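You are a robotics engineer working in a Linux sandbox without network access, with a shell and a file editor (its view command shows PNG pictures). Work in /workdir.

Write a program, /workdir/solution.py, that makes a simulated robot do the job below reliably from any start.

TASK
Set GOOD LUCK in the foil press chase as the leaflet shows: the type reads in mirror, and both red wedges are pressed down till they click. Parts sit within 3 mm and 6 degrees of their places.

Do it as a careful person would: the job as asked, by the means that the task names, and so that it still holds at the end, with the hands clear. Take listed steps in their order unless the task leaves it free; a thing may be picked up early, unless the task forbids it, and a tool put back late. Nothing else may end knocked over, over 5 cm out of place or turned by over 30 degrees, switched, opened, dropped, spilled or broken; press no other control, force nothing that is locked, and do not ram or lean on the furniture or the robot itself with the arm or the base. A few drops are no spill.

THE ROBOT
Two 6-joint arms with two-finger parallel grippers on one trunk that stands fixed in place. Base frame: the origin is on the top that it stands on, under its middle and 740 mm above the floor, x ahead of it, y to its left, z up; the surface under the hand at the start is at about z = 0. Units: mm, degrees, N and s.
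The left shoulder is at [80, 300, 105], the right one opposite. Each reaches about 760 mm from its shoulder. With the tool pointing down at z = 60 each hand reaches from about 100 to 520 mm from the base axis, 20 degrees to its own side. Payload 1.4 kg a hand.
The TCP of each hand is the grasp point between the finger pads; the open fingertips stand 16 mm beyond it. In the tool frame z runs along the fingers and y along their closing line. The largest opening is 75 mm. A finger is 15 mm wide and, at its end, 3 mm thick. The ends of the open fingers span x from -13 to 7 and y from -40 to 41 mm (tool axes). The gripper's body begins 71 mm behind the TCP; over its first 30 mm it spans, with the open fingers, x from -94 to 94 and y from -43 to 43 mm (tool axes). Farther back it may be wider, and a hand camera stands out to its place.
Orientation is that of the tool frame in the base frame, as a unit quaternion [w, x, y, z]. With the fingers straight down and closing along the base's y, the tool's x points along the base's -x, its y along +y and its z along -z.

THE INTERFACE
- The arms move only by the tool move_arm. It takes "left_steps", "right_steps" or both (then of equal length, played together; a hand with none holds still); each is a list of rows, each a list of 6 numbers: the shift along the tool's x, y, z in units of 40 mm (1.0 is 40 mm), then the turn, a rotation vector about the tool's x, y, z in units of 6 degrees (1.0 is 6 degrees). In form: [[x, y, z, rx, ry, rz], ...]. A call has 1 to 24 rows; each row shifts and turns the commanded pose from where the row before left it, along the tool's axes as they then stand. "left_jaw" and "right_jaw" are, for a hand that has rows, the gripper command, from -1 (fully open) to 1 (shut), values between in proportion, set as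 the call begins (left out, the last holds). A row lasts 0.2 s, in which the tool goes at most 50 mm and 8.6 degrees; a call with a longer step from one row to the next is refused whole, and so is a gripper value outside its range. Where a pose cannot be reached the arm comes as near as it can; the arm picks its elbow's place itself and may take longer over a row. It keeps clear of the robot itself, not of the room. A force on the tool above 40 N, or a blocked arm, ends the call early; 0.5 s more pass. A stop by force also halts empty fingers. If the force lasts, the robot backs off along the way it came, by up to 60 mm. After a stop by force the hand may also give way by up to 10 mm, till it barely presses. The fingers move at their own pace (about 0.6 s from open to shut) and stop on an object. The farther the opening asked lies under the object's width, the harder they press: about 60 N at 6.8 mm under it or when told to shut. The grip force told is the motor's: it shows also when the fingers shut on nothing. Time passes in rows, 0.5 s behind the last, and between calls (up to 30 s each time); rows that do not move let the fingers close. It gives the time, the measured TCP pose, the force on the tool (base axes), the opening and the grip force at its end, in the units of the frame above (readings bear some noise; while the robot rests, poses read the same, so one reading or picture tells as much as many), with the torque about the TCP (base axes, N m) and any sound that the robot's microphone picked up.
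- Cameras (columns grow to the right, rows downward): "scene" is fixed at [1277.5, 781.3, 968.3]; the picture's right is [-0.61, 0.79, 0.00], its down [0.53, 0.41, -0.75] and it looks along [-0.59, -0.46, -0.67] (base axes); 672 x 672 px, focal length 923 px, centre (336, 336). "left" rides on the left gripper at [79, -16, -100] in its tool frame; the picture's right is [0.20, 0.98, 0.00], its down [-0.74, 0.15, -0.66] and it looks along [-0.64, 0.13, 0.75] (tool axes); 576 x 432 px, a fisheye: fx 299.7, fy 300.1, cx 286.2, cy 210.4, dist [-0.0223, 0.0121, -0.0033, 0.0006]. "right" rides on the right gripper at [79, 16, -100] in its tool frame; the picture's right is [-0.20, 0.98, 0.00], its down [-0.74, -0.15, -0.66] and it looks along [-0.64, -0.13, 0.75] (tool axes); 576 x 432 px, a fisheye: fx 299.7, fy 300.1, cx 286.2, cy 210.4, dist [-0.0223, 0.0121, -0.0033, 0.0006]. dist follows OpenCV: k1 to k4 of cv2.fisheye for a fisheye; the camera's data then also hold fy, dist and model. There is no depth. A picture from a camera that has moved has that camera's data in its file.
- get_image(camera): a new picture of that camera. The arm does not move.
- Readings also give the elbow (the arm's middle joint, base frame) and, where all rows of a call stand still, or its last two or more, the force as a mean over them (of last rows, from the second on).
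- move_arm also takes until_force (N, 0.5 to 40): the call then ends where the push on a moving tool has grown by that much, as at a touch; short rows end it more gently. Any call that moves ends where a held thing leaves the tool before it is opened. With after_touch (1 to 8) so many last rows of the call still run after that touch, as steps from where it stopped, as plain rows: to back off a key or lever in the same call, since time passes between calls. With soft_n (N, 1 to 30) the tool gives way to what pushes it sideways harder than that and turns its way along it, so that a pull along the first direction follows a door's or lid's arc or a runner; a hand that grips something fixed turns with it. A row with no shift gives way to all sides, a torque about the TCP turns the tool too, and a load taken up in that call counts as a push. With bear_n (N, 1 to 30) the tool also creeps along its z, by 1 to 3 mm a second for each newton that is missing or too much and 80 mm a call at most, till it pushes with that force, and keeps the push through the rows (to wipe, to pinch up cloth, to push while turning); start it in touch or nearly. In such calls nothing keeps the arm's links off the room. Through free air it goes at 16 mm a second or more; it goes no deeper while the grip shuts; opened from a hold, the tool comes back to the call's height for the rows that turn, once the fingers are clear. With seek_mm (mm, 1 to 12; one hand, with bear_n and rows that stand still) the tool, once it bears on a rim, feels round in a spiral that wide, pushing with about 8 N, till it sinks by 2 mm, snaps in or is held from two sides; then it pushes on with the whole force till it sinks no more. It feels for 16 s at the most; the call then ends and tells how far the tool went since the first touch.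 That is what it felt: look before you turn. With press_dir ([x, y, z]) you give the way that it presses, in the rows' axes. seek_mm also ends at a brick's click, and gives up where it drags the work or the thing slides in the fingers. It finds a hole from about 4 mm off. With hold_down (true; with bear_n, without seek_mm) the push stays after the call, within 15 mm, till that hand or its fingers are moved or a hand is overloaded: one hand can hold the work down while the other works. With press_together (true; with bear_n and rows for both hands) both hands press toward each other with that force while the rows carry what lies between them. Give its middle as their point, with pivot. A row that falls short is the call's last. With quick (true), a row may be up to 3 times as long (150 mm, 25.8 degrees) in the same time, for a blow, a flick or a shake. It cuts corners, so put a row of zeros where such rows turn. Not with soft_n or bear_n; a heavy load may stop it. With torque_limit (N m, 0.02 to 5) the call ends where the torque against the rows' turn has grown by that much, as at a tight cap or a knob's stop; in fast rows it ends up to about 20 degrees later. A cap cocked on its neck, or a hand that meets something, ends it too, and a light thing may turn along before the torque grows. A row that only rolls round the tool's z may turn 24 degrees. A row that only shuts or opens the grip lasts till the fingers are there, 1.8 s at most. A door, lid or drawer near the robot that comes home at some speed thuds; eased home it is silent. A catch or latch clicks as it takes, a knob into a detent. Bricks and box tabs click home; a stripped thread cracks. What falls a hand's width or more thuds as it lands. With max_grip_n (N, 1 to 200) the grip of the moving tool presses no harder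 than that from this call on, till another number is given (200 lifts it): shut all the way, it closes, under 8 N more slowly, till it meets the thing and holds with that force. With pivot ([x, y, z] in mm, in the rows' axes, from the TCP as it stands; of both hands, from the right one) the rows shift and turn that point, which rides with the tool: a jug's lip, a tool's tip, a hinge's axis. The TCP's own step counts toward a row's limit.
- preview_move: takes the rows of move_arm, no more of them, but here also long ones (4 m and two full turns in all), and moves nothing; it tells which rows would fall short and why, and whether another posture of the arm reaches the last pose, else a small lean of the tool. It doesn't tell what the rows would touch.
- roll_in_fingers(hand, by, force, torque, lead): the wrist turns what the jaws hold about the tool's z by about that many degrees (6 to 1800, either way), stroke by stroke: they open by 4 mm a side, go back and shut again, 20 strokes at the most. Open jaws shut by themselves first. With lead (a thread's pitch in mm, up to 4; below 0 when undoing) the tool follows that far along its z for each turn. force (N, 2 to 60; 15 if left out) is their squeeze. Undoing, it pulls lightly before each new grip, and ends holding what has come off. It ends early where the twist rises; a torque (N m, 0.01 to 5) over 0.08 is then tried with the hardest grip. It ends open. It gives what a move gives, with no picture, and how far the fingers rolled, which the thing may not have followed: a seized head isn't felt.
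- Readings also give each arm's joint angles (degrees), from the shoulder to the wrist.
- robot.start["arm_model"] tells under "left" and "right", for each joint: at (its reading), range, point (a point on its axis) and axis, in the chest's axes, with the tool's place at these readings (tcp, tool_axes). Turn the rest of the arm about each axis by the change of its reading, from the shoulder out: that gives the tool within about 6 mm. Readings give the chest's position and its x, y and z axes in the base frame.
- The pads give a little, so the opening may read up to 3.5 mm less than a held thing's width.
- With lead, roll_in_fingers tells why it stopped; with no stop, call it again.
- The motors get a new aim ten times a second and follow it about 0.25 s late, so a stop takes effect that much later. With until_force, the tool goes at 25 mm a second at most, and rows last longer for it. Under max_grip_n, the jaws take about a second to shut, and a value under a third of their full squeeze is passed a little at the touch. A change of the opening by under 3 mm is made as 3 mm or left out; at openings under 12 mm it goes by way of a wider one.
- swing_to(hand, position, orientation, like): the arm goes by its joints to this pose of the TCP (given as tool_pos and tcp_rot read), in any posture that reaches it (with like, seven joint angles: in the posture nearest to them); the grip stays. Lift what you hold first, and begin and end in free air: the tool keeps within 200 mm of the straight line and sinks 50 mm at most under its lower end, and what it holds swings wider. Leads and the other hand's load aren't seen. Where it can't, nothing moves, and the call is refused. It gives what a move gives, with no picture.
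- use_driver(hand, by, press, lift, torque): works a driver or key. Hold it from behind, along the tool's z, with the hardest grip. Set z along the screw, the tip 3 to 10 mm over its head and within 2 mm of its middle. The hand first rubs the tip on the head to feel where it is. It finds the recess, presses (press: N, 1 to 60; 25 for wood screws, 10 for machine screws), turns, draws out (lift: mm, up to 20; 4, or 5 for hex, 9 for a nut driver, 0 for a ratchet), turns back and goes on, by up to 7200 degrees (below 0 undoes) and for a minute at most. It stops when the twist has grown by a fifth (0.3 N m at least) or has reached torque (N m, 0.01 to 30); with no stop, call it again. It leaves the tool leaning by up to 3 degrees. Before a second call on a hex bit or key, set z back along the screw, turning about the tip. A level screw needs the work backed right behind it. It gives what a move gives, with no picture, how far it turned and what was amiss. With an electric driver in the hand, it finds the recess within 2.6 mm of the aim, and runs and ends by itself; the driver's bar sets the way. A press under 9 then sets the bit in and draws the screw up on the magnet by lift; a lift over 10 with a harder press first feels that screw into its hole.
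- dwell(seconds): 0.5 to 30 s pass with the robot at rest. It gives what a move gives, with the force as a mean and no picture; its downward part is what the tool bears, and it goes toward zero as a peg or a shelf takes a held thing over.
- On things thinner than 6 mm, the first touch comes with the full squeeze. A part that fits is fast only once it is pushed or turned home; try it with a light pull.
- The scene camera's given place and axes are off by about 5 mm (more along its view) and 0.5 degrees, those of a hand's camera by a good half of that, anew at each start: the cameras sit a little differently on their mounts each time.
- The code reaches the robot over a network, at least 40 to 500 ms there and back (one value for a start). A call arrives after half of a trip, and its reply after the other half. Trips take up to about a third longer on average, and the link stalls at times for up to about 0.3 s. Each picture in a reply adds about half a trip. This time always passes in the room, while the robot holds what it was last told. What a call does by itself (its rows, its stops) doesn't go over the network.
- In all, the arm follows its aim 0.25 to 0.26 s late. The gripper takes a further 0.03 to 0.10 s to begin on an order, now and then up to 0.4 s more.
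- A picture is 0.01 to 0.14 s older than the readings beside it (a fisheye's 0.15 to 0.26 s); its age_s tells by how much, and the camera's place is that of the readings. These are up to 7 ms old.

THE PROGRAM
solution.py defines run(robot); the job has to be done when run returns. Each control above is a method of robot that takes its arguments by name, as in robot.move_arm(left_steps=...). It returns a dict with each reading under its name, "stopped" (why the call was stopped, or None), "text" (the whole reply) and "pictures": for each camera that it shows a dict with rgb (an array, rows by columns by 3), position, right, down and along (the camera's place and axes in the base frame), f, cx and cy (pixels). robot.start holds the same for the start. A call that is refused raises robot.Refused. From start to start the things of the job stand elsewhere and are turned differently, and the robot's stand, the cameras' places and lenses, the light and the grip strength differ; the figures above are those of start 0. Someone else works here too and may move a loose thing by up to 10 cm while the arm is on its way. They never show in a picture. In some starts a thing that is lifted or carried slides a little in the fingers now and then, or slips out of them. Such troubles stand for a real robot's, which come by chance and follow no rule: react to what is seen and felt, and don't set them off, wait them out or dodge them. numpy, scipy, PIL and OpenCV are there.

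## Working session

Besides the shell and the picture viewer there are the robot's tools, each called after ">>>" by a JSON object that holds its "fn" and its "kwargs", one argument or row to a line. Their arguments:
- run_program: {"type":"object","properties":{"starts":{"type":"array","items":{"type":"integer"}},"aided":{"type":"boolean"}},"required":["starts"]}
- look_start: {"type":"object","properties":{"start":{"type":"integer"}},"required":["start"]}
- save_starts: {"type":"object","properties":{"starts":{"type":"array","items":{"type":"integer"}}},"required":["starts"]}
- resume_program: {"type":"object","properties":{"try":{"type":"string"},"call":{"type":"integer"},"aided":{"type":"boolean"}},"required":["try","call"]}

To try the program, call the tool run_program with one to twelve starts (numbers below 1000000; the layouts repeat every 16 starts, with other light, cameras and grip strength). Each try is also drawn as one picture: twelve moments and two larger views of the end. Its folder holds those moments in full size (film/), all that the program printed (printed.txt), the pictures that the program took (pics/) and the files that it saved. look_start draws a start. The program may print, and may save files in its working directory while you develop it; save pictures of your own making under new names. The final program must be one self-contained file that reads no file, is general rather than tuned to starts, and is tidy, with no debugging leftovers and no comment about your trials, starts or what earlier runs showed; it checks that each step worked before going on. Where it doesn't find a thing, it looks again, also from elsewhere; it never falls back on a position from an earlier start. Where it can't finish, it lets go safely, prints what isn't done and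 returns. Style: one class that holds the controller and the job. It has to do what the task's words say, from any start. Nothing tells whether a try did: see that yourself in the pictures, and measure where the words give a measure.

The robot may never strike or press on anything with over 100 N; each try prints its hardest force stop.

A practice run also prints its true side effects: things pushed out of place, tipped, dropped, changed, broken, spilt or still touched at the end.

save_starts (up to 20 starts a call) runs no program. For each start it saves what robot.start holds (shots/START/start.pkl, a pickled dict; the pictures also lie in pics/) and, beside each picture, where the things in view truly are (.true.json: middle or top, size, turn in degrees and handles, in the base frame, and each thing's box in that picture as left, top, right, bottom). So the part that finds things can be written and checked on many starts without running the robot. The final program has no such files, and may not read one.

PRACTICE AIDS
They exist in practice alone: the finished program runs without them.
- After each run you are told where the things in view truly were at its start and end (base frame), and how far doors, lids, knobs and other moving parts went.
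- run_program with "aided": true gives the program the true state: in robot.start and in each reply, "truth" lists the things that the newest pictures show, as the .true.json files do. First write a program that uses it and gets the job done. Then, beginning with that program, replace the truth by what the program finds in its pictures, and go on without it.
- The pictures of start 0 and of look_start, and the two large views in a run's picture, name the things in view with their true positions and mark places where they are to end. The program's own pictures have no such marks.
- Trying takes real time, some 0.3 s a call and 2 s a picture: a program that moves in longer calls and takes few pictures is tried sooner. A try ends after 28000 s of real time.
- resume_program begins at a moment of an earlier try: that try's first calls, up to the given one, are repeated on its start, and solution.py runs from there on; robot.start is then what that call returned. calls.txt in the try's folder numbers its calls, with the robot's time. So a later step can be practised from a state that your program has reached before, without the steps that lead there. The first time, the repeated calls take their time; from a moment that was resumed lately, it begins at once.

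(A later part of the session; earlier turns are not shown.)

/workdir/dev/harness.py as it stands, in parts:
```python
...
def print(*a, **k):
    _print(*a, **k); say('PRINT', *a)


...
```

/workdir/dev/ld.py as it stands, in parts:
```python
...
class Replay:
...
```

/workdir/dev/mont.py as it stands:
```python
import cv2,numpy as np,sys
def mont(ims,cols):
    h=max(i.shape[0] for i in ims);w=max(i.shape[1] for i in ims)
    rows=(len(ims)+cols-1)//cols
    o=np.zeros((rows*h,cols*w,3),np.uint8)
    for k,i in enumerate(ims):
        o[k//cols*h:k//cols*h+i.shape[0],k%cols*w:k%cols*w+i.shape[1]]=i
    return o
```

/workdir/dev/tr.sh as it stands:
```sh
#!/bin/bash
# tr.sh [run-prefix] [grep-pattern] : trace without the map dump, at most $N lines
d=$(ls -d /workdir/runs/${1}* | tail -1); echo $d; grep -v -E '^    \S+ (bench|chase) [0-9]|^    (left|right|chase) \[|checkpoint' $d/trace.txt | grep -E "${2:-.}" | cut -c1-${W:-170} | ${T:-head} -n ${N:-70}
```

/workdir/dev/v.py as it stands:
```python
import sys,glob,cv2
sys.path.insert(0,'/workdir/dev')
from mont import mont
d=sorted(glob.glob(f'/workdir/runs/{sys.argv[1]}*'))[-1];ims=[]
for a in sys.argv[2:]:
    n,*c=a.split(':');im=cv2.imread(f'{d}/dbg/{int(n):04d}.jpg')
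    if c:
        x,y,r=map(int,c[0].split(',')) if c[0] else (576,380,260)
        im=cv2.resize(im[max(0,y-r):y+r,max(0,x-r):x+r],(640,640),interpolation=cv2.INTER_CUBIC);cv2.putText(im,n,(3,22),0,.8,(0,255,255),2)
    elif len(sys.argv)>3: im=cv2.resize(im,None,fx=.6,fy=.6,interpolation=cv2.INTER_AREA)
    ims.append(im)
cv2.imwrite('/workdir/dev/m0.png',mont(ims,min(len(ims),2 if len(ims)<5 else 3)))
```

```bash
cd /workdir && N=50 W=170 dev/tr.sh 035_start75 'look|grip|DROP|!!' | sed -n 1,50p; cat src/d_vision.py
```

```text
/workdir/runs/035_start75
  [6] look right [ 351.5 -225.2  129.3]h-167 C L  NEW [('K', 0, 417, -268), ('U', 0, 482, -267), ('L', 0, 304, -205), ('O', 0, 392, -19), ('O', 0, 339, -11)]  1.6s
  [8] look right [ 390.5 -111.9  128.3]h-150 C L K U O O NEW [('wedge', 1, 562, -122), ('wedge', 1, 543, -22), ('D', 0, 614, -205), ('T', 0, 623, -93), ('spacer', 0, 467,
  [10] look right [ 504.3 -179.7  132.8]h-165 - L U wedge wedge D T spacer   1.0s
  [13] look right [ 172.9 -110.3  128.7]h-165 C - O NEW [('E', 0, 242, -152), ('G', 0, 196, -145), ('C', 0, 168, 0), ('bar', 0, 180, -64)]  1.0s
  [16] look right [587.1   4.8 142.8]h156 - - wedge wedge D T NEW [('spacer', 0, 666, -65)]  0.8s
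[17] 27s > grip <bar> <right lean 5 seats True n 1 skew 0 goal [ 401. -117.]>
  [21] look right [179.3 -63.9  55. ]h-174 - - L E G C bar   0.5s
  [23] look right [180.  -63.4  19. ]h-174 - - bar   0.1s
  [25] look right [179.3 -63.9  17.8]h-174 - - bar   0.1s
[26] < grip True cpu 0.8
[28] DROP bar 4 10
[31] !! the bar slipped out of the fingers
  [34] look right [328.7 -31.5  89.3]h180 C L L O O spacer E   1.1s
[34] 47s > grip <bar> <right lean 5 seats True n 1 skew 0 goal [ 401. -117.]>
  [37] look right [292.2 -64.   57.6]h-155 C - K L O E bar NEW [('spacer', 0, 426, -247)]  0.5s
  [39] look right [292.  -63.5  19.5]h-155 C -   GONE ['bar'] 0.1s
[41] < grip False cpu 0.8
  [44] look right [272.4 -87.9 128. ]h-135 C - K U L O O spacer E C NEW [('bar', 0, 292, -64)] GONE ['spacer'] 0.9s
[44] 71s > grip <bar> <right lean 5 seats True n 1 skew 0 goal [ 401. -117.]>
  [47] look right [290.3 -63.7  58.1]h-155 C - K L O E bar NEW [('spacer', 0, 426, -247)]  0.6s
  [49] look right [291.5 -62.8  20.5]h-155 C - bar   0.1s
  [52] look right [291.1 -64.6  17.8]h-155 C - bar   0.1s
[53] < grip True cpu 1.0
[54] !! the bar slipped out of the fingers
  [57] look right [273.3 -89.9 130.1]h-135 C - K U L O O spacer E C NEW [('bar', 0, 288, -63)] GONE ['spacer'] 0.9s
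[57] 86s > grip <bar> <right lean 5 seats True n 1 skew 0 goal [ 401. -117.]>
  [60] look right [287.8 -62.9  57.4]h-153 C - K L O E bar   0.4s
  [62] look right [288.4 -62.2  19.4]h-153 C -   GONE ['bar'] 0.1s
[64] < grip False cpu 0.6
  [67] look right [274.1 -87.2 128.3]h-135 C - K U L O O spacer E C NEW [('bar', 0, 288, -63)]  0.8s
[67] 99s > grip <bar> <right lean 5 seats True n 1 skew 0 goal [ 401. -117.]>
  [70] look right [287.2 -62.2  57.6]h-152 C - K L O E bar   0.4s
  [72] look right [287.6 -62.2  20.6]h-152 C -   GONE ['bar'] 0.1s
[74] < grip False cpu 0.6
  [77] look right [273.1 -88.5 128.7]h-135 C - K U L O O spacer E C NEW [('bar', 0, 288, -63)]  0.9s
[77] 111s > grip <bar> <right lean 5 seats True n 1 skew 0 goal [ 401. -117.]>
  [80] look right [288.8 -61.5  58.6]h-153 C - K L O E bar   0.4s
  [82] look right [288.3 -62.7  18.6]h-153 C -   GONE ['bar'] 0.1s
[84] < grip False cpu 0.6
  [87] look right [273.9 -88.8 128.3]h-135 C - K U L O O spacer E C NEW [('bar', 0, 288, -63)]  0.9s
[87] 124s > grip <bar> <right lean -0 seats True n 1 skew 0 goal [ 401. -117.]>
  [90] look right [290.2 -61.4  59.3]h-152 C - K L O E bar NEW [('spacer', 0, 428, -248)]  0.5s
  [92] look right [288.9 -62.5  20.2]h-153 C - bar   0.1s
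[93] < grip True cpu 0.8
  [96] look right [ 402.2 -117.1   63.4]h-180 C L K U L O O wedge spacer bar^  GONE ['spacer'] 0.7s
  [98] look right [ 403.2 -116.    46.7]h179 C - bar^   0.1s
  [110] look right [ 400.3 -117.    66.2]h179 C L K U L O O wedge spacer bar*   0.6s
[110] 153s > grip <spacer> <right lean 10 seats True n 1 skew 0 goal [454. -95.]>
  [113] look right [468.9 -32.5  65.9]h-72 C L O O wedge spacer bar*   0.4s

# ---------------------------------------------------------------- pictures


def make_view(picture):
    """A picture with its lens, and the camera's pose as it was read."""
    pose = shift(*picture["position"])
    pose[:3, :3] = Rotation.from_matrix(np.c_[picture["right"], picture["down"], picture["along"]]).as_matrix()
    view = Record(image=picture["rgb"].astype(np.float32), pose=pose, bend=picture.get("dist"), blockers=[],
                  focal=np.array([picture["f"], picture.get("fy", picture["f"])]),
                  centre=np.array([picture["cx"], picture["cy"]]) - 0.5)
    view.clear = np.zeros(view.image.shape[:2], np.uint8)
    view.clear[2:-2, 2:-2] = 1
    if view.bend is not None:
        rows, columns = np.indices(view.clear.shape)
        view.clear[np.hypot(columns - view.centre[0], rows - view.centre[1]) > 1.02 * view.focal[0]] = 0
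    return view


def project(view, points):
    """The pixels of points that are given in the camera's frame."""
    if view.bend is None:
        return points[..., :2] / np.maximum(points[..., 2:], 1) * view.focal + view.centre
    radius = np.hypot(points[..., 0], points[..., 1]) + 1e-9
    angle = np.arctan2(radius, points[..., 2])
    bent = angle * np.polyval(np.r_[view.bend[::-1], 1], np.minimum(angle, 1.5) ** 2)
    return points[..., :2] * (bent / radius)[..., None] * view.focal + view.centre


def sight_lines(view, pixels):
    """The directions, in the camera's frame, in which pixels look."""
    flat = (np.asarray(pixels, float) - view.centre) / view.focal
    if view.bend is None:
        return unit(np.concatenate([flat, np.ones_like(flat[..., :1])], -1))
    bent = angle = np.linalg.norm(flat, axis=-1, keepdims=True)
    for _ in range(4):
        angle = bent / np.polyval(np.r_[view.bend[::-1], 1], angle ** 2)
    return np.concatenate([unit(flat) * np.sin(angle), np.cos(angle)], -1)


def pixels_of(view, pose, points):
    return project(view, carry(invert(view.pose) @ pose, points))


def ground_point(view, pixel, height):
    way = view.pose[:3, :3] @ sight_lines(view, pixel)
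    return view.pose[:3, 3] + way * (height - view.pose[2, 3]) / min(way[2], -1e-3)


def sample(image, pixels, mode=cv2.INTER_CUBIC):
    grid = pixels.reshape(len(pixels), -1, 2).astype(np.float32)
    return cv2.remap(image, grid, None, mode).reshape(pixels.shape[:-1] + image.shape[2:])


def silhouette(view, pose, solids, grow=0):
    """The mask of the pixels that solids cover."""
    mask = np.zeros(view.clear.shape, np.uint8)
    shares = np.linspace(0, 1, 7)[:, None, None, None]
    for body in solids:
        points = (shares * body.corners[:, None] + (1 - shares) * body.corners).reshape(-1, 3)
        points = carry(invert(view.pose) @ pose, points)
        pixels = project(view, points[points[:, 2] > 1]).clip(-3000, 3000)
        if len(pixels) > 2:
            cv2.fillConvexPoly(mask, cv2.convexHull(pixels.round().astype(np.int32)), 1)
    return cv2.dilate(mask, np.ones((2 * grow + 1,) * 2, np.uint8))


def is_hidden(eye, points, solids, margin):
    """Whether the lines from the eye to the points pass through solids grown by the margin."""
    hidden = np.zeros(len(points), bool)
    for body in solids:
        room = margin - body.planes[:, 3] - body.planes[:, :3] @ eye
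        rate = (points - eye) @ body.planes[:, :3].T + 1e-9
        enter = np.where(rate < 0, room / rate, 0).max(1)
        hidden |= np.maximum(enter, 0) < np.minimum(np.where(rate > 0, room / rate, 1).min(1), 1)
    return hidden


def is_shaded(view, pose, shape):
    """Whether a part is close under the camera's own gripper."""
    x, y, z = carry(invert(view.blockers[-1][0]) @ pose, shape.middle)
    return np.bool(view.bend is not None and -90 < x < 25 and abs(y) < 45 and z < 90)


def visible_edges(view, shape, pose, others=()):
    """The edge samples that the view shows: points, pixels, normals in the picture, channels."""
    rows = shape.edges if is_upright(pose) else getattr(shape, "toppled", shape.edges)
    points, ways, left, right, outline, crease = rows.transpose(1, 0, 2)
    eye = carry(invert(pose), view.pose[:3, 3])
    sight = unit(eye - points)
    on_left, on_right = (left * sight).sum(1), (right * sight).sum(1)
    both = np.minimum(on_left, on_right) > 0.1
    single = on_left * on_right < 0
    channels = crease * both[:, None] + outline * (single * np.sign(on_left))[:, None]
    if shape.kind == "spacer":           # its top is bright unless it mirrors the gripper; its sides barely show
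        top = 1.0 * (left @ pose[2, :3] > 0.7) - (right @ pose[2, :3] > 0.7)
        channels = np.where(((top != 0) & (both | ~is_shaded(view, pose, shape)))[:, None], top[:, None] * LIGHT,
                            channels * is_shaded(view, pose, shape))
    shown = channels.any(1)
    if shape.kind == "chase":
        shown &= ~is_hidden(eye, points, shape.solids, -0.05)
    for other_pose, solids in list(others) + ([] if shape.kind == "fingers" else view.blockers):
        back = invert(other_pose)
        shown &= ~is_hidden(carry(back, view.pose[:3, 3]), carry(back @ pose, points), solids, 0.7)
    pixels = pixels_of(view, pose, points)
    shown &= sample(view.clear, pixels[None], cv2.INTER_NEAREST)[0] > 0
    along = unit(pixels_of(view, pose, points + 0.3 * ways) - pixels)[shown]
    return Record(points=points[shown], pixels=pixels[shown], normals=along[:, ::-1] * [1, -1],
                  channels=channels[shown], either=np.abs(channels[shown, 0]) == ANY[0],
                  share=shown.sum() / max(1, channels.any(1).sum()))


def contrast(edges, across):
    """How well colour steps (edge, ..., colour) across the edges agree with their channels."""
    step = np.einsum("e...c,ec->e...", across, edges.channels.astype(np.float32))
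    step[edges.either] = np.sqrt(np.square(across[edges.either]).mean(-1))
    return step


def search(view, shape, poses, radius, others=(), stride=1):
    """Slides each pose's edges over the picture. Returns (score, pose) pairs, the best first."""
    if not hasattr(view, "slope"):
        smooth = cv2.GaussianBlur(view.image, (0, 0), 1.0)
        view.slope = [cv2.Sobel(smooth, -1, *order) / 4 * view.clear[..., None] for order in ((1, 0), (0, 1))]
    steps = np.arange(-(radius // stride), radius // stride + 1) * stride
    offsets = np.stack(np.meshgrid(steps, steps), -1).reshape(-1, 2)
    found = []
    for pose in poses:
        edges = visible_edges(view, shape, pose, others)
        if len(edges.points) < 8:
            continue
        spots = edges.pixels[:, None] + offsets
        by_x, by_y = (sample(slope, spots, cv2.INTER_LINEAR) for slope in view.slope)
        x, y = edges.normals.T[..., None, None].astype(np.float32)
        step, skew = contrast(edges, by_x * x + by_y * y), contrast(edges, by_x * y - by_y * x) ** 2
        scores = ((step * np.abs(step) - skew * edges.either[:, None]) / (step ** 2 + skew + 25)).sum(0) / (len(step) + 10)
        middle = carry(pose, shape.middle)
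        pixel = pixels_of(view, pose, shape.middle) + offsets[scores.argmax()]
        if shape.kind == "fingers" or middle[2] > 14 and shape.kind != "chase" or view.pose[2, 3] < 80:
            eye = view.pose[:3, 3]
            moved = eye + view.pose[:3, :3] @ sight_lines(view, pixel) * np.linalg.norm(middle - eye)
        else:
            moved = ground_point(view, pixel, middle[2])
        found.append((scores.max(), shift(*moved - middle) @ pose))
    return sorted(found, key=lambda hit: -hit[0])


def find_edges(view, edges, reach):
    """Looks across each edge sample for its step. Returns the offsets and whether there is one."""
    steps = np.arange(-reach - 1, reach + 1.01, 0.5)
    along = edges.normals[:, ::-1] * [-1, 1]
    spots = (edges.pixels[:, None, None] + edges.normals[:, None, None] * steps[:, None, None]
             + along[:, None, None] * np.array([-1.5, -0.5, 0.5, 1.5])[:, None])
    profile = sample(view.image, spots).mean(2)
    rise = contrast(edges, profile[:, 2:] - profile[:, :-2])
    before, here, after = rise[:, :-2], rise[:, 1:-1], rise[:, 2:]
    worth = here * np.exp(-(steps[2:-2] / reach) ** 2) * (here >= np.maximum(before, after))
    best = np.arange(len(rise)), worth.argmax(1)
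    fine = (before - after)[best] / (2 * (before - 2 * here + after)[best] - 1e-9)
    offsets = steps[2:-2][best[1]] + 0.5 * fine.clip(-1, 1)
    inside = sample(view.clear, (edges.pixels + edges.normals * offsets[:, None])[None], cv2.INTER_NEAREST)[0] > 0
    return offsets, (worth.max(1) > 3) & inside


def refine(view, shape, pose, spread, prior=None, axes=np.eye(4), others=(), reaches=(4, 3, 2, 2)):
    """Fits a pose to the picture's edges. It may leave the prior by about `spread`: three shifts
    along the given axes and three turns round them, through the shape's middle."""
    prior = pose if prior is None else prior
    pivot = shift(*carry(prior, shape.middle) - axes[:3, 3]) @ axes
    back = invert(pivot) @ prior
    state = untwist(invert(pivot) @ pose @ invert(back))
    firmness = np.diag(1 / np.square(spread))
    for reach in reaches:
        edges = visible_edges(view, shape, pose, others)
        if len(edges.points) < 8:
            return None
        offsets, seen = find_edges(view, edges, reach)

        def misses(at):
            return ((pixels_of(view, pivot @ twist(at) @ back, edges.points) - edges.pixels)
                    * edges.normals).sum(1) - offsets

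        for _ in range(3):
            miss, jacobian = slopes(misses, state)
            weights = seen / (1 + (miss / (reach / 5)) ** 2) / 0.7 ** 2
            normal = jacobian.T @ (jacobian * weights[:, None]) + firmness
            state = state - np.linalg.solve(normal, jacobian.T @ (weights * miss) + firmness @ state)
        pose = pivot @ twist(state) @ back
    agree = seen & (np.abs(misses(state)) < 0.7)
    return Record(pose=pose, change=state, covariance=np.linalg.inv(normal), quality=agree.mean(),
                  count=agree.sum(), share=edges.share)
```

```bash
cd /workdir && cat src/d_vision2.py && python dev/v.py 035_start75 37 39 49 62
```

```text
def cover_balls(view, balls):
    """Takes what the balls hide out of the view."""
    points = carry(invert(view.pose), balls[:, :3])
    for point, radius in zip(points, balls[:, 3]):
        if point[2] > 0 and np.linalg.norm(point) > radius:
            size = np.linalg.norm(project(view, point + radius * unit(np.cross(point, X))) - project(view, point))
            cv2.circle(view.clear, project(view, point).clip(-3000, 3000).astype(int), int(1.1 * size) + 2, 0, -1)


def tints(view):
    return np.log(cv2.GaussianBlur(view.image, (0, 0), 0.8) + 12)


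def find_fixture(view, shape):
    """Looks all over the bench for the chase or the leaflet. Returns the best fit, if it is good."""
    step, yaw_step = shape.grain
    places = np.stack(np.meshgrid(np.arange(120, 760, step), np.arange(-480, 480, step), 0), -1).reshape(-1, 3)
    image, guesses = np.dstack([tints(view), view.clear]).astype(np.float32), []
    for yaw in range(0, 360, yaw_step):
        points = places[:, None] + carry(turn(Z, yaw), shape.pairs[:, :2].reshape(-1, 3))
        colours = sample(image, pixels_of(view, np.eye(4), points), cv2.INTER_NEAREST)
        first, second = colours[:, ::2], colours[:, 1::2]
        agree = ((first - second)[..., :3] * shape.pairs[:, 2]).sum(-1).clip(-1, 1)
        shown = first[..., 3] * second[..., 3]
        scores = (agree * shown).mean(1) / np.sqrt(shown.mean(1) + 0.05)
        guesses.append((scores.max(), shift(*places[scores.argmax()]) @ turn(Z, yaw)))
    poses = [pose @ turn(Z, share * yaw_step) for _, pose in sorted(guesses, key=lambda guess: -guess[0])[:8]
             for share in (-0.6, -0.4, -0.2, 0, 0.2, 0.4, 0.6)]
    fits = [refine(view, shape, pose, (20, 20, 12, 1, 1, 5), reaches=(6, 4, 3, 2))
            for _, pose in search(view, shape, poses, 20, stride=2)[:4]]
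    best = max(filter(None, fits), key=lambda fit: fit.count, default=None)
    return best if best and best.quality > 0.62 and best.count > 45 else None


def in_range(view, points):
    """Whether parts at these points would be near enough, and seen steeply enough, to be told."""
    return np.linalg.norm(points - view.pose[:3, 3], axis=-1) < min(380, 2.3 * (view.pose[2, 3] - 12))


def is_close(view, point):
    """Whether a part at this point is seen so well that it can't be mistaken."""
    return np.linalg.norm(point - view.pose[:3, 3]) < min(290, 1.6 * (view.pose[2, 3] - 12))


def find_spots(view, covers, chase=None):
    """Patches on the bench, or else on the chase, with the colour of a part, as (kind, point) pairs."""
    step = 2.5
    ground = np.stack(np.meshgrid(*(view.pose[:2, 3:] + np.arange(-380, 380, step)), 12), -1)[:, :, 0]
    pixels = pixels_of(view, np.eye(4), ground)
    clear = view.clear & (silhouette(view, *chase) if chase else 1)
    for pose, solids in view.blockers + covers:
        clear &= 1 - silhouette(view, pose, solids, 3)
    shown = (sample(clear, pixels, cv2.INTER_NEAREST) > 0) & (np.linalg.norm(ground - view.pose[:3, 3], axis=-1) < 460)
    if shown.sum() < 500:
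        return []
    tint = sample(tints(view), pixels, cv2.INTER_LINEAR) @ np.c_[RED / 0.7, WARM / 0.7, LIGHT]
    bench = np.median(tint[shown & (tint[..., 0] <= np.percentile(tint[shown, 0], 60))], axis=0)
    tint = np.where(shown[..., None], tint - bench, 0)
    around = (cv2.medianBlur((128 + 100 * tint).clip(0, 255).astype(np.uint8), 35) - 128.0) / 100
    red, warm, light = np.moveaxis(tint - around, -1, 0)
    wedge = red > 0.65
    brass = (warm > 0.5) & (cv2.dilate(wedge.astype(np.uint8), np.ones((5, 5))) == 0)
    grey = (red > (-0.2 if chase else 0.06)) & (cv2.dilate((wedge | brass).astype(np.uint8), np.ones((7, 7))) == 0)
    spots = []
    for kind, mask, size, fill in (("wedge", wedge, 9, 0.3), ("type", brass, 11, 0.4),
                                   ("spacer", grey & (light > 0.2), 9, 0.2), ("bar", grey & (light < -0.3), 41, 0.09)):
        share = cv2.GaussianBlur(cv2.blur(np.float32(mask & shown), (size, size)), (0, 0), size / 6)
        peaks = (share == cv2.dilate(share, np.ones((size + 2, size + 2)))) & (share > fill)
        for point in ground[peaks & (around[..., 0] < 0.12) & in_range(view, ground)]:
            if all(np.linalg.norm(point - other) > step * size for name, other in spots if name == kind):
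                spots.append((kind, point))
    return spots


def match_letters(view, pose, slack):
    """Compares the face of a block at about this pose with every letter: (score, name, pose), the best first."""
    half = np.array(PATTERNS["O"].shape[::-1]) // 2 + round(slack / GRAIN)
    points = np.stack(np.meshgrid(*[np.arange(-n, n + 1) * GRAIN for n in half], FACE), -1)[:, :, 0]
    patch = sample(view.image, pixels_of(view, pose, points), cv2.INTER_LINEAR) @ np.float32(GOLD)
    found = []
    for name, pattern in PATTERNS.items():
        _, score, _, spot = cv2.minMaxLoc(cv2.matchTemplate(patch, pattern, cv2.TM_CCOEFF_NORMED))
        found.append((score, name, pose @ shift(*(np.array(spot) - round(slack / GRAIN)) * GRAIN)))
    return sorted(found, key=lambda hit: -hit[0])


def pixel_size(view, point):
    return np.linalg.norm(point - view.pose[:3, 3]) / view.focal[0]


def best_fit(view, shape, poses, slack, spread, others, prior=None, tries=3, axes=np.eye(4), least=0.45, test=bool):
    """Searches within `slack` mm of the poses, and fits the most promising ones. None if none fits."""
    radius = int(np.clip(slack / pixel_size(view, carry(poses[0], shape.middle)), 2, 70))
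    fits = []
    for _, pose in search(view, shape, poses, radius, others, stride=1 + (radius > 14))[:tries]:
        fit = refine(view, shape, pose, spread, prior, axes, others,
                     reaches=(7, 5, 3, 2, 2) if radius > 30 else (3, 2, 2))
        if fit and test(fit):
            fit.score = max([score for score, _ in search(view, shape, [fit.pose], 0, others)], default=0)
            fit.worth = fit.score + fit.quality
            fits.append(fit)
    fit = max(fits, key=lambda fit: fit.worth, default=None)
    least *= 0.7 if shape.kind == "spacer" and is_shaded(view, poses[0], shape) else 1
    return fit if fit and fit.quality > 0.5 and fit.score > least else None


def likelier(fit, rival):
    """A fit, unless its rival is plainly better."""
    return rival if rival and (not fit or rival.worth > fit.worth + 0.15) else fit


def reads_as(view, name, pose):
    """Whether the block at this pose bears this letter, this way up."""
    score, best, angle = max((*match_letters(view, pose @ turn(Z, angle), 1.6)[0][:2], angle) for angle in (0, 90, 180, 270))
    return best == name and score > 0.6 and (angle == 0 or name == "O")


def is_blank(view, shape, pose):
    """Whether the top of a block at this pose is plain brass, without a letter."""
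    flat = FACES[place_of(shape, pose)[0]]
    spots = np.array([(x, y, 0.5) for x, y in product(np.linspace(-0.3, 0.3, 7), repeat=2)]) @ flat[:3, :3] * shape.size
    light = sample(view.image, pixels_of(view, pose, spots + shape.middle)[None], cv2.INTER_LINEAR)[0] @ LIGHT
    return light.std() < 0.2 * light.mean()


def read_side(view, name, pose, on_bench, others):
    """Looks for its letter on each side of a block that the view shows. Returns the fit that has it there, or None."""
    shape = SHAPES[name]
    poses = [pose @ about(shape.middle, face @ turn(Z, yaw)) for face in FACES for yaw in (0, 90, 180, 270)]
    hits = [match_letters(view, turned, 3)[0] for turned in poses
            if turned[:3, 2] @ unit(view.pose[:3, 3] - turned[:3, 3]) > 0.3]
    least = max([0.6] + [score - 0.08 for score, _, _ in hits])
    poses, spread = [turned for score, letter, turned in hits if letter == name and score > least], (3,) * 6
    if on_bench:
        poses, spread = [lying(shape, *place_of(shape, turned)) for turned in poses], (3, 3, 0.7, 0.5, 0.5, 3)
    return best_fit(view, shape, poses, 2.5, spread, others, tries=4, least=0.35) if poses else None


def resting_poses(shape, point):
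    """The poses in which a part can lie on the bench at a point, but for those that look alike."""
    ways = {"bar": [(0, 180, 3)], "spacer": [(0, 180, 12), (1, 180, 12), (3, 180, 12)],
            "wedge": [(0, 180, 12), (1, 360, 12), (3, 360, 12), (5, 180, 12)],
            "type": [(0, 360, 9), (1, 180, 12), (3, 180, 12), (5, 180, 12)]}[shape.kind]
    return [lying(shape, face, np.r_[point[:2], yaw]) for face, span, step in ways for yaw in range(0, span, step)]


def fit_fallen(view, name, point, others):
    """Fits a part that has fallen at a spot: any way up and, near other things, also on them or tipped against them."""
    def is_likely(fit):
        points = carry(fit.pose, shape.edges[:, 0])
        if abs(min(distance(points, others), points[:, 2].min())) > 3.5 or fit.share < 0.5:
            return False
        return name not in TYPE or (reads_as(view, name, fit.pose) if is_upright(fit.pose) else is_blank(view, shape, fit.pose))

    shape = SHAPES[name]
    poses, slack = resting_poses(shape, point), 28 if shape.kind == "bar" else 12
    flat = best_fit(view, shape, poses, slack, (10, 10, 1, 0.5, 0.5, 10), others, tries=8, test=is_likely)
    if distance(point[None], others) > shape.size.max() / 2 + 15:
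        return flat
    angles = ((-8, -4, 0, 4, 8), (-25, 25)) if shape.kind == "bar" else ((-30, -15, 0, 15, 30, 45), (-30, -15, 15, 30, 45))
    middles = [ground_point(view, pixels_of(view, np.eye(4), point), height) for height in (13, 28)]
    poses = [shift(*middle) @ turn(Z, place[2]) @ turn(axis, angle) @ FACES[face] @ shift(*-shape.middle)
             for face, place in (place_of(shape, pose) for pose in poses)
             for axis, some in zip((Y, X), angles) for angle in some for middle in middles]
    return likelier(flat, best_fit(view, shape, poses, slack, (8, 8, 6, 8, 8, 8), others, tries=16, test=is_likely))


def recognise(view, kind, point, others):
    """Finds out what lies at a spot on the bench. Returns its name and its fit, or None."""
    spread = (10, 10, 5, 1, 1, 10)
    if kind != "type":
        fit = best_fit(view, SHAPES[kind], resting_poses(SHAPES[kind], point), 28 if kind == "bar" else 12, spread,
                       others, tries=6)
        return fit and (kind, fit)
    hits = sorted((match_letters(view, shift(*point[:2]) @ turn(Z, yaw), 9)[0] for yaw in range(0, 360, 10)),
                  key=lambda hit: -hit[0])
    for name in dict.fromkeys(name for score, name, _ in hits[:6] if score > 0.5):
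        pose = next(pose for _, other, pose in hits if other == name)
        poses = [pose @ turn(Z, yaw) for yaw in (range(0, 180, 6) if name == "O" else range(-12, 13, 6))]
        fit = best_fit(view, SHAPES[name], poses, 2.5, spread, others, tries=6 if name == "O" else 2)
        if fit and reads_as(view, name, fit.pose):
            return name, fit
    return None
```

View /workdir/dev/m0.png

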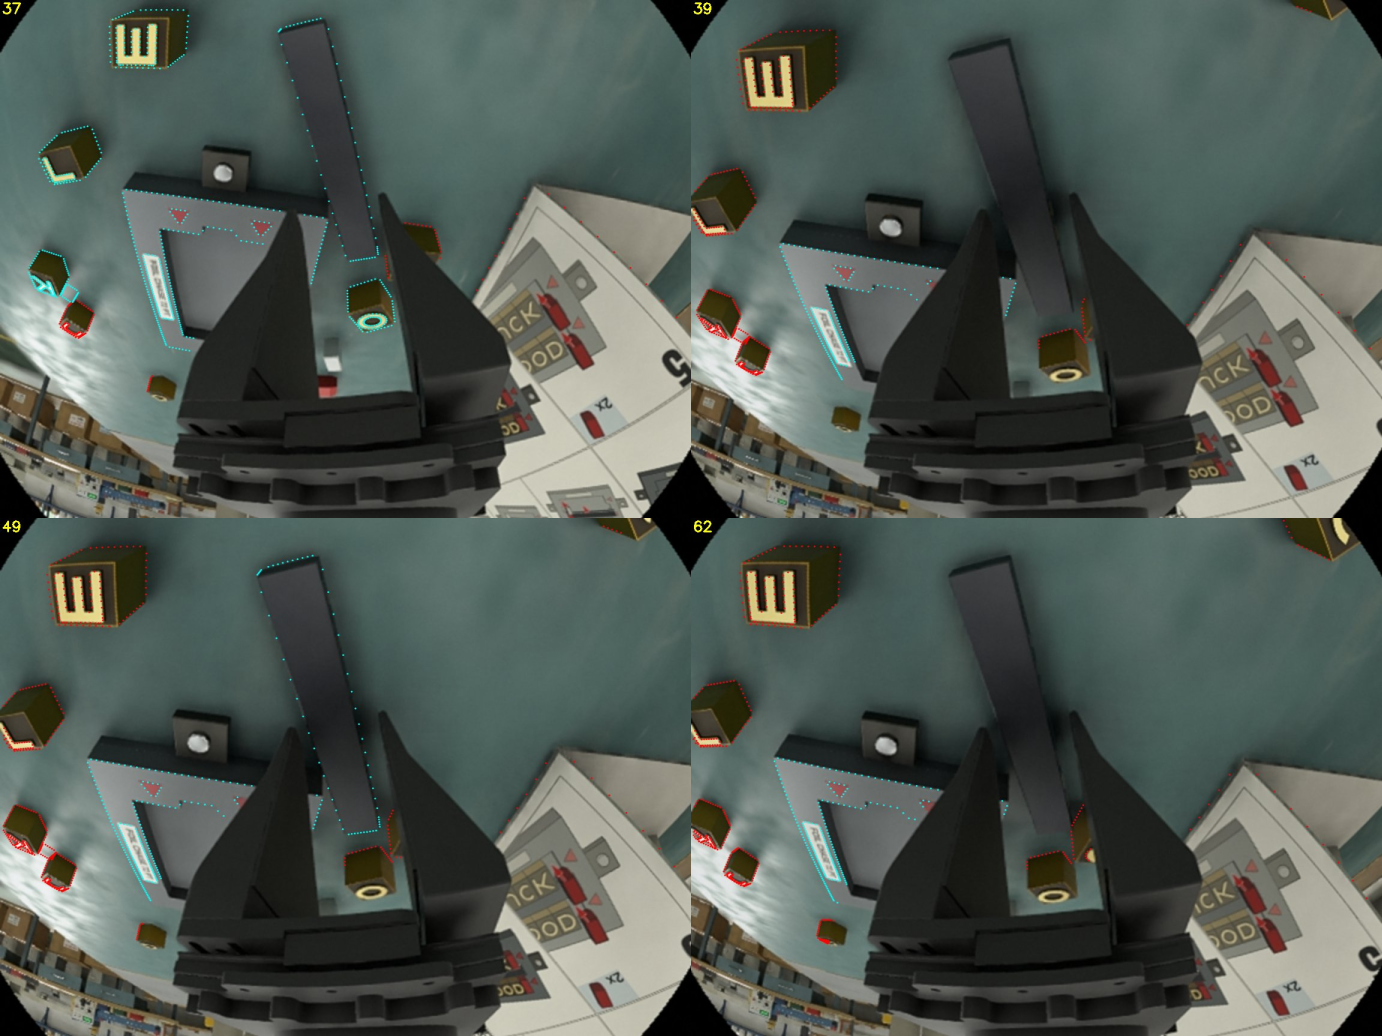

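```bash
cd /workdir && cat > /tmp/q.py <<'EOF'
R=Replay('035_start75')
for n in range(52,58):
    nm,k,r=R.at(n)
    if nm=='move_arm': print(n,r['right_opening'],r['right_gripper_force'],r['right_wrist_force'],r['right_tool_pos'],r['stopped'],r.get('heard'))
    t=[x for x in r.get('truth',[]) if 'bar' in str(x)]
    if t: print('   ',str(t)[:200])
EOF
dev/py /tmp/q.py; N=75 W=160 dev/tr.sh 035_start65 '.' | grep -v survey
```

```text
    [{'name': 'line spacing bar', 'centre': [290.0, -62.0, 5.0], 'size': [129.0, 18.0, 10.0], 'yaw': -155.0, 'tilt': 0, 'foot_top_z': [0.0, 10.0]}]
53 17.5 50.0 [-0.8, -0.9, -0.6] [288.3, -53.9, 19.6] None None
    [{'name': 'line spacing bar', 'centre': [290.0, -62.0, 5.0], 'size': [129.0, 18.0, 10.0], 'yaw': -155.0, 'tilt': 0, 'foot_top_z': [0.0, 10.0]}]
54 0.0 38.2 [-0.7, -0.3, -0.7] [288.3, -55.1, 54.1] stopped in row 6 (right hand): the held thing left the tool; the commanded pose is now the measured one None
    [{'name': 'line spacing bar', 'centre': [286.0, -61.0, 5.0], 'size': [129.0, 18.0, 10.0], 'yaw': -152.0, 'tilt': 0, 'foot_top_z': [0.0, 10.0]}]
55 0.0 37.6 [-0.7, 0.1, 0.5] [270.9, -81.0, 130.0] None None
    [{'name': 'line spacing bar', 'centre': [286.0, -61.0, 5.0], 'size': [129.0, 18.0, 10.0], 'yaw': -152.0, 'tilt': 0, 'foot_top_z': [0.0, 10.0]}]
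56 75.0 0.2 [-0.7, -1.5, -1.7] [270.8, -80.9, 132.0] None None
    [{'name': 'line spacing bar', 'centre': [286.0, -61.0, 5.0], 'size': [129.0, 18.0, 10.0], 'yaw': -152.0, 'tilt': 0, 'foot_top_z': [0.0, 10.0]}]
    [{'name': 'line spacing bar', 'centre': [286.0, -61.0, 5.0], 'size': [129.0, 18.0, 10.0], 'yaw': -152.0, 'tilt': 0, 'foot_top_z': [0.0, 10.0]}]
/workdir/runs/035_start65
[0] 0s > find_fixtures
  [7] look left [211.2  55.4 128.1]h170 C -  NEW [('wedge', 1, 314, -145), ('wedge', 1, 350, 75), ('T', 0, 258, -220), ('O', 0, 136, 110), ('block', 0, 258, 137
  [10] look left [251.3 -27.7 130.7]h165 C L wedge wedge T spacer NEW [('O', 0, 311, 131), ('K', 0, 264, 137), ('bar', 0, 338, 231)] GONE ['block'] 1.6s
  [12] look left [318.3 146.2 130.3]h-165 - L wedge spacer O bar NEW [('C', 0, 303, 386)]  0.8s
  [15] look left [160.2 -66.3  89.2]h-165 C - T O E L NEW [('U', 0, 106, -30)]  0.6s
  [18] look left [272.4 355.2 129.5]h-120 - - C NEW [('G', 0, 128, 379)]  0.3s
  [20] look right [ 358.2 -301.   129.4]h177 - L wedge NEW [('D', 0, 386, -148), ('spacer', 0, 338, -313)]  0.5s
[20] 35s > set_part bar [0. 0. 6.]h0
[20] 35s > plan <bar> [0. 0. 6.]h0 0
[20] < plan <left lean -5 seats True n 1 skew 0 goal [234.   0.]> cpu 0.9
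[22] 38s > grip <bar> <left lean -5 seats True n 1 skew 0 goal [234.   0.]>
  [25] look left [338.7 231.9  56. ]h174 - - wedge O K bar C   0.4s
  [27] look left [338.1 231.1  19.1]h174 - - bar   0.1s
  [29] look left [338.1 230.8  18.8]h174 - - bar   0.1s
  [31] look left [338.  230.8  17.4]h174 - - bar   0.1s
[32] < grip True cpu 0.9
[33] 53s > insert <bar> [0. 0. 6.]h0 [233.9   0.4   6. ]h90
[34] DROP bar 10 14
[37] !! the bar slipped out of the fingers
[37] ! insert raised the bar slipped out of the fingers
[37] 58s > recover
  [41] look left [211.1  41.1 128.5]h75 C L wedge O spacer   0.5s
    fallen? [254.  31.] None 3.9s
  [44] look left [248.  -30.9 130.4]h75 C L wedge T spacer U D   0.4s
    fallen? [244. -32.] None 4.1s
  [46] look left [215.8 141.6 131. ]h90 C - wedge O E L O K   0.5s
    fallen? [244.  58.] None 3.2s
  [49] look left [ 181.8 -143.1   88.8]h60 - - wedge T spacer   0.2s
  [52] look left [270.7  85.9 127.8]h45 C L wedge O E L spacer O K U D   0.8s
    fallen? [246.  38.] (array([254.6,  48. ,  24.4]), 'up', array([-0.09,  0.22,  0.97]), 'face', 0, 0.53, np.float64(0.71)) 3.6s
[52] 88s > plan <bar> [0. 0. 6.]h0 0
[52] < plan <left lean -5 seats True n 1 skew 0 goal [234.   0.]> cpu 0.8
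[53] 88s > grip <bar> <left lean -5 seats True n 1 skew 0 goal [234.   0.]>
  [56] look left [258.2  48.7  74.7]h106 C - wedge O K U bar* NEW [('spacer', 1, 83, -167)]  0.5s
  [58] look left [257.   48.3  34.5]h105 C -    0.1s
  [61] look left [255.8  47.2  34.5]h105 C -    0.1s
[62] < grip True cpu 0.9
[63] 107s > insert <bar> [0. 0. 6.]h0 [233.8   0.4   6. ]h90
    held bar True [ 2.4  0.4 -0.3 -0.  -0.1  0.2] 
  [66] look left [231.4  -3.   63. ]h90 C L wedge spacer U bar^  GONE ['spacer'] 0.6s
[66] 109s > enter <bar> [0. 0. 6.]h0 0
    [67] stage bar at [-0.7 -2.9 23.4 -7.3  3.3  0.1] F [1.8 0.8 1.2] open 17.4
    held bar True [ 1.2  0.2  0.2 -0.2  0.1  0.5] 
  [68] look left [233.8  -4.   46.9]h89 C - bar^   0.1s
    [72] stage bar at [-2.1 -3.5 15.4 -8.1  2.7  0.2] F [ 0.2 -0.7  2.1] open 17.4
    [73] stage bar at [ 2.2  0.9 12.1 -8.8  3.9  0.3] F [-2.4 -1.9  0.2] open 17.4
    [74] stage bar at [ 2.3 -0.5  8.3 -8.2  0.3  1.2] F [-1.1 -2.3  0.7] open 17.4
    [75] stage bar at [ 1.7  1.9  7.6 -8.6 -0.1 -0.9] F [-3.4 -2.9  0.6] open 17.4
    [76] stage bar at [ 2.3 -0.3  5.5 -0.2 -1.1 -0.1] F [1.9 0.7 3.2] open 17.4
    [77] stage bar at [ 2.9  0.2  4.4 -0.1 -1.2  0. ] F [1.8 1.1 6.5] open 17.4
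[77] < enter False cpu 0.2
    held bar True [ 3.1 -0.1  1.  -0.1 -1.5 -0.1] 
  [79] look left [234.   -4.3  58.1]h91 C L wedge spacer U bar^   0.5s
[79] 129s > enter <bar> [0. 0. 6.]h0 1
    [80] stage bar at [-2.6 -3.3 18.2 -7.7  3.2  0.6] F [-0.1 -0.4 -1.3] open 17.4
    held bar True [ 0.5  0.1  1.1 -0.1 -3.2  0.1] 
  [81] look left [234.1  -3.7  42.7]h89 C - bar^   0.1s
    [85] stage bar at [-2.5 -3.5 13.9 -8.   3.4  0.2] F [0.9 0.8 0. ] open 17.4
    [86] stage bar at [ 4.6  3.3 13.3 -8.1  3.6  0.3] F [-2.5 -1.1 -1.1] open 17.4
    [87] stage bar at [ 5.   1.4  9.4 -7.7  0.2  0.8] F [-0.2  0.4  0.9] open 17.4
    [88] stage bar at [ 3.9  4.   8.6 -8.  -0.2 -1. ] F [-0.7 -0.6 -0.2] open 17.4
    [89] stage bar at [ 3.9  1.4  7.2  0.1 -1.   0.2] F [3.  1.3 0.3] open 17.4
    [90] stage bar at [ 4.1  1.5  6.1  0.2 -1.3  0.2] F [1.5 1.4 4.5] open 17.4
[90] < enter False cpu 0.2
    held bar True [ 2.3 -0.3  0.5  0.  -0.9 -0.6] 
  [92] look left [236.1  -6.   65.6]h91 C L wedge spacer U bar^   0.4s
[92] 149s > enter <bar> [0. 0. 6.]h0 2
```

```bash
cd /workdir && cat > /tmp/q.py <<'EOF'
R=Replay('035_start65')
for n in list(range(52,132)):
    nm,k,r=R.at(n)
    t=[x for x in r.get('truth',[]) if 'bar' in x['name']] if isinstance(r,dict) else []
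    if nm=='get_image' and t: print(n,t[0]['centre'],t[0]['yaw'],t[0]['tilt'],t[0]['foot_top_z'])
print([x for x in R.at(7)[2]['truth'] if 'chase' in x['name']])
EOF
dev/py /tmp/q.py; N=60 W=160 dev/tr.sh 035_start65 '^ *\[(9[2-9]|1[0-6][0-9])\]|held bar' | grep -v survey | tail -42;  python dev/v.py 035_start65 56 66 68 81
```

```text
52 [260.0, 27.0, 21.0] -75.0 0 [16.0, 26.0]
56 [260.0, 27.0, 21.0] -75.0 0 [16.0, 26.0]
58 [260.0, 27.0, 21.0] -75.0 0 [16.0, 26.0]
61 [260.0, 27.0, 21.0] -75.0 0 [16.0, 26.0]
66 [232.0, -22.0, 48.0] -90.0 6 [36.0, 59.0]
68 [233.0, -22.0, 31.0] -91.0 10 [16.0, 46.0]
79 [235.0, -24.0, 46.0] -89.0 4 [35.0, 56.0]
81 [233.0, -22.0, 29.0] -90.0 7 [22.0, 35.0]
92 [237.0, -24.0, 52.0] -89.0 2 [45.0, 60.0]
94 [231.0, -19.0, 32.0] -90.0 7 [25.0, 39.0]
103 [237.0, -22.0, 52.0] -90.0 4 [43.0, 62.0]
106 [304.0, 202.0, 47.0] -90.0 4 [38.0, 56.0]
110 [258.0, 264.0, 38.0] -150.0 27 [4.0, 71.0]
116 [285.0, 273.0, 5.0] -151.0 0 [0.0, 10.0]
122 [285.0, 273.0, 5.0] -151.0 0 [0.0, 10.0]
124 [285.0, 273.0, 5.0] -151.0 0 [0.0, 10.0]
127 [285.0, 273.0, 5.0] -151.0 0 [0.0, 10.0]
[]
    [100] stage bar at [ 2.6  1.4  5.5  0.  -0.6  0.1] F [ 1.7  1.  -0.4] open 17.4
    [101] stage bar at [ 3.   1.7  5.1  0.1 -0.7  0.1] F [2.3 0.7 2.5] open 17.4
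[101] < enter False cpu 0.2
    held bar True [ 1.1 -0.1  0.9 -0.  -1.8 -0.4] 
  [103] look left [236.   -3.1  65. ]h90 C L wedge spacer U bar^   0.5s
[103] ! insert raised it would not go in
[103] 166s > recover
[103] 166s > put_aside <bar>
[104] 166s > set_down <bar> [305. 225.   0.]h90 11
    held bar True [-10.8   1.7  -9.9  -0.1 -38.9   0. ] WIDE
  [106] look left [303.3 221.1  60.6]h90 - - O E L bar^   0.7s
[106] ! set_down raised no room to put it down
[106] ! put_aside raised no room to put it down
[106] ! recover raised no room to put it down
[106] 170s > recover
[106] 170s > put_aside <bar>
[107] 170s > set_down <bar> [280. 275.   0.]h30 11
    held bar True [-0.  -0.   0.1 -0.1  0.1  0.1] 
  [110] look left [264.7 268.9  58.4]h30 C - wedge spacer O C G bar^   0.4s
  [116] look left [277.1 268.6  73. ]h30 C - wedge spacer O C G bar   0.4s
[116] 184s > plan <bar> [0. 0. 6.]h0 0
[116] < plan <left lean -5 seats True n 1 skew 0 goal [235.   0.]> cpu 0.8
[118] 184s > grip <bar> <left lean -5 seats True n 1 skew 0 goal [235.   0.]>
  [122] look left [286.2 273.9  56.9]h-151 - - O G bar   0.2s
  [124] look left [287.8 274.2  20.4]h-151 - - bar   0.1s
  [127] look left [286.3 273.5  18.3]h-151 - - bar   0.1s
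[128] < grip True cpu 0.6
[129] 202s > insert <bar> [0. 0. 6.]h0 [235.3   0.3   6. ]h-90
    held bar True [ 0.5  0.2  0.4 -0.2 -0.4  0.5] 
  [132] look left [233.8  -4.   60.6]h90 C L wedge spacer U bar^   0.5s
[132] 208s > enter <bar> [0. 0. 6.]h0 0
    [133] stage bar at [ 0.4 -0.9 20.  -7.4  2.9  0.2] F [ 0.5 -0.2 -1.5] open 17.4
    held bar True [ 1.   0.3  0.8 -0.3 -1.1  0.7] 
  [134] look left [237.2  -2.9  44.4]h90 C - bar^   0.1s
    [136] stage bar at [-2.3 -2.4 12.5 -8.   3.7  0.4] F [2.2 1.8 1. ] open 17.4
    [137] stage bar at [-1.   0.1 10.9 -8.8  5.2  0.4] F [-3.3 -2.1 -1.2] open 17.4
    [138] stage bar at [-1.1 -1.2  6.6 -8.4  1.7  0.5] F [ 1.2  0.  -1.4] open 17.4
    [139] stage bar at [-1.2  0.4  6.1 -8.5  1.4 -0.6] F [1.3 0.3 0.4] open 17.4
    [140] stage bar at [-1.3 -0.8  0.6 -1.   0.6 -0.3] F [ 1.3  1.9 -1.9] open 17.4
    [141] stage bar at [-0.8 -0.2  0.2 -0.8  0.5 -0.2] F [3.2 0.7 1.1] open 17.4
[141] < enter True cpu 0.2
  [145] look left [234.5   1.5  63.8]h90 C L wedge spacer U bar*   0.5s
```

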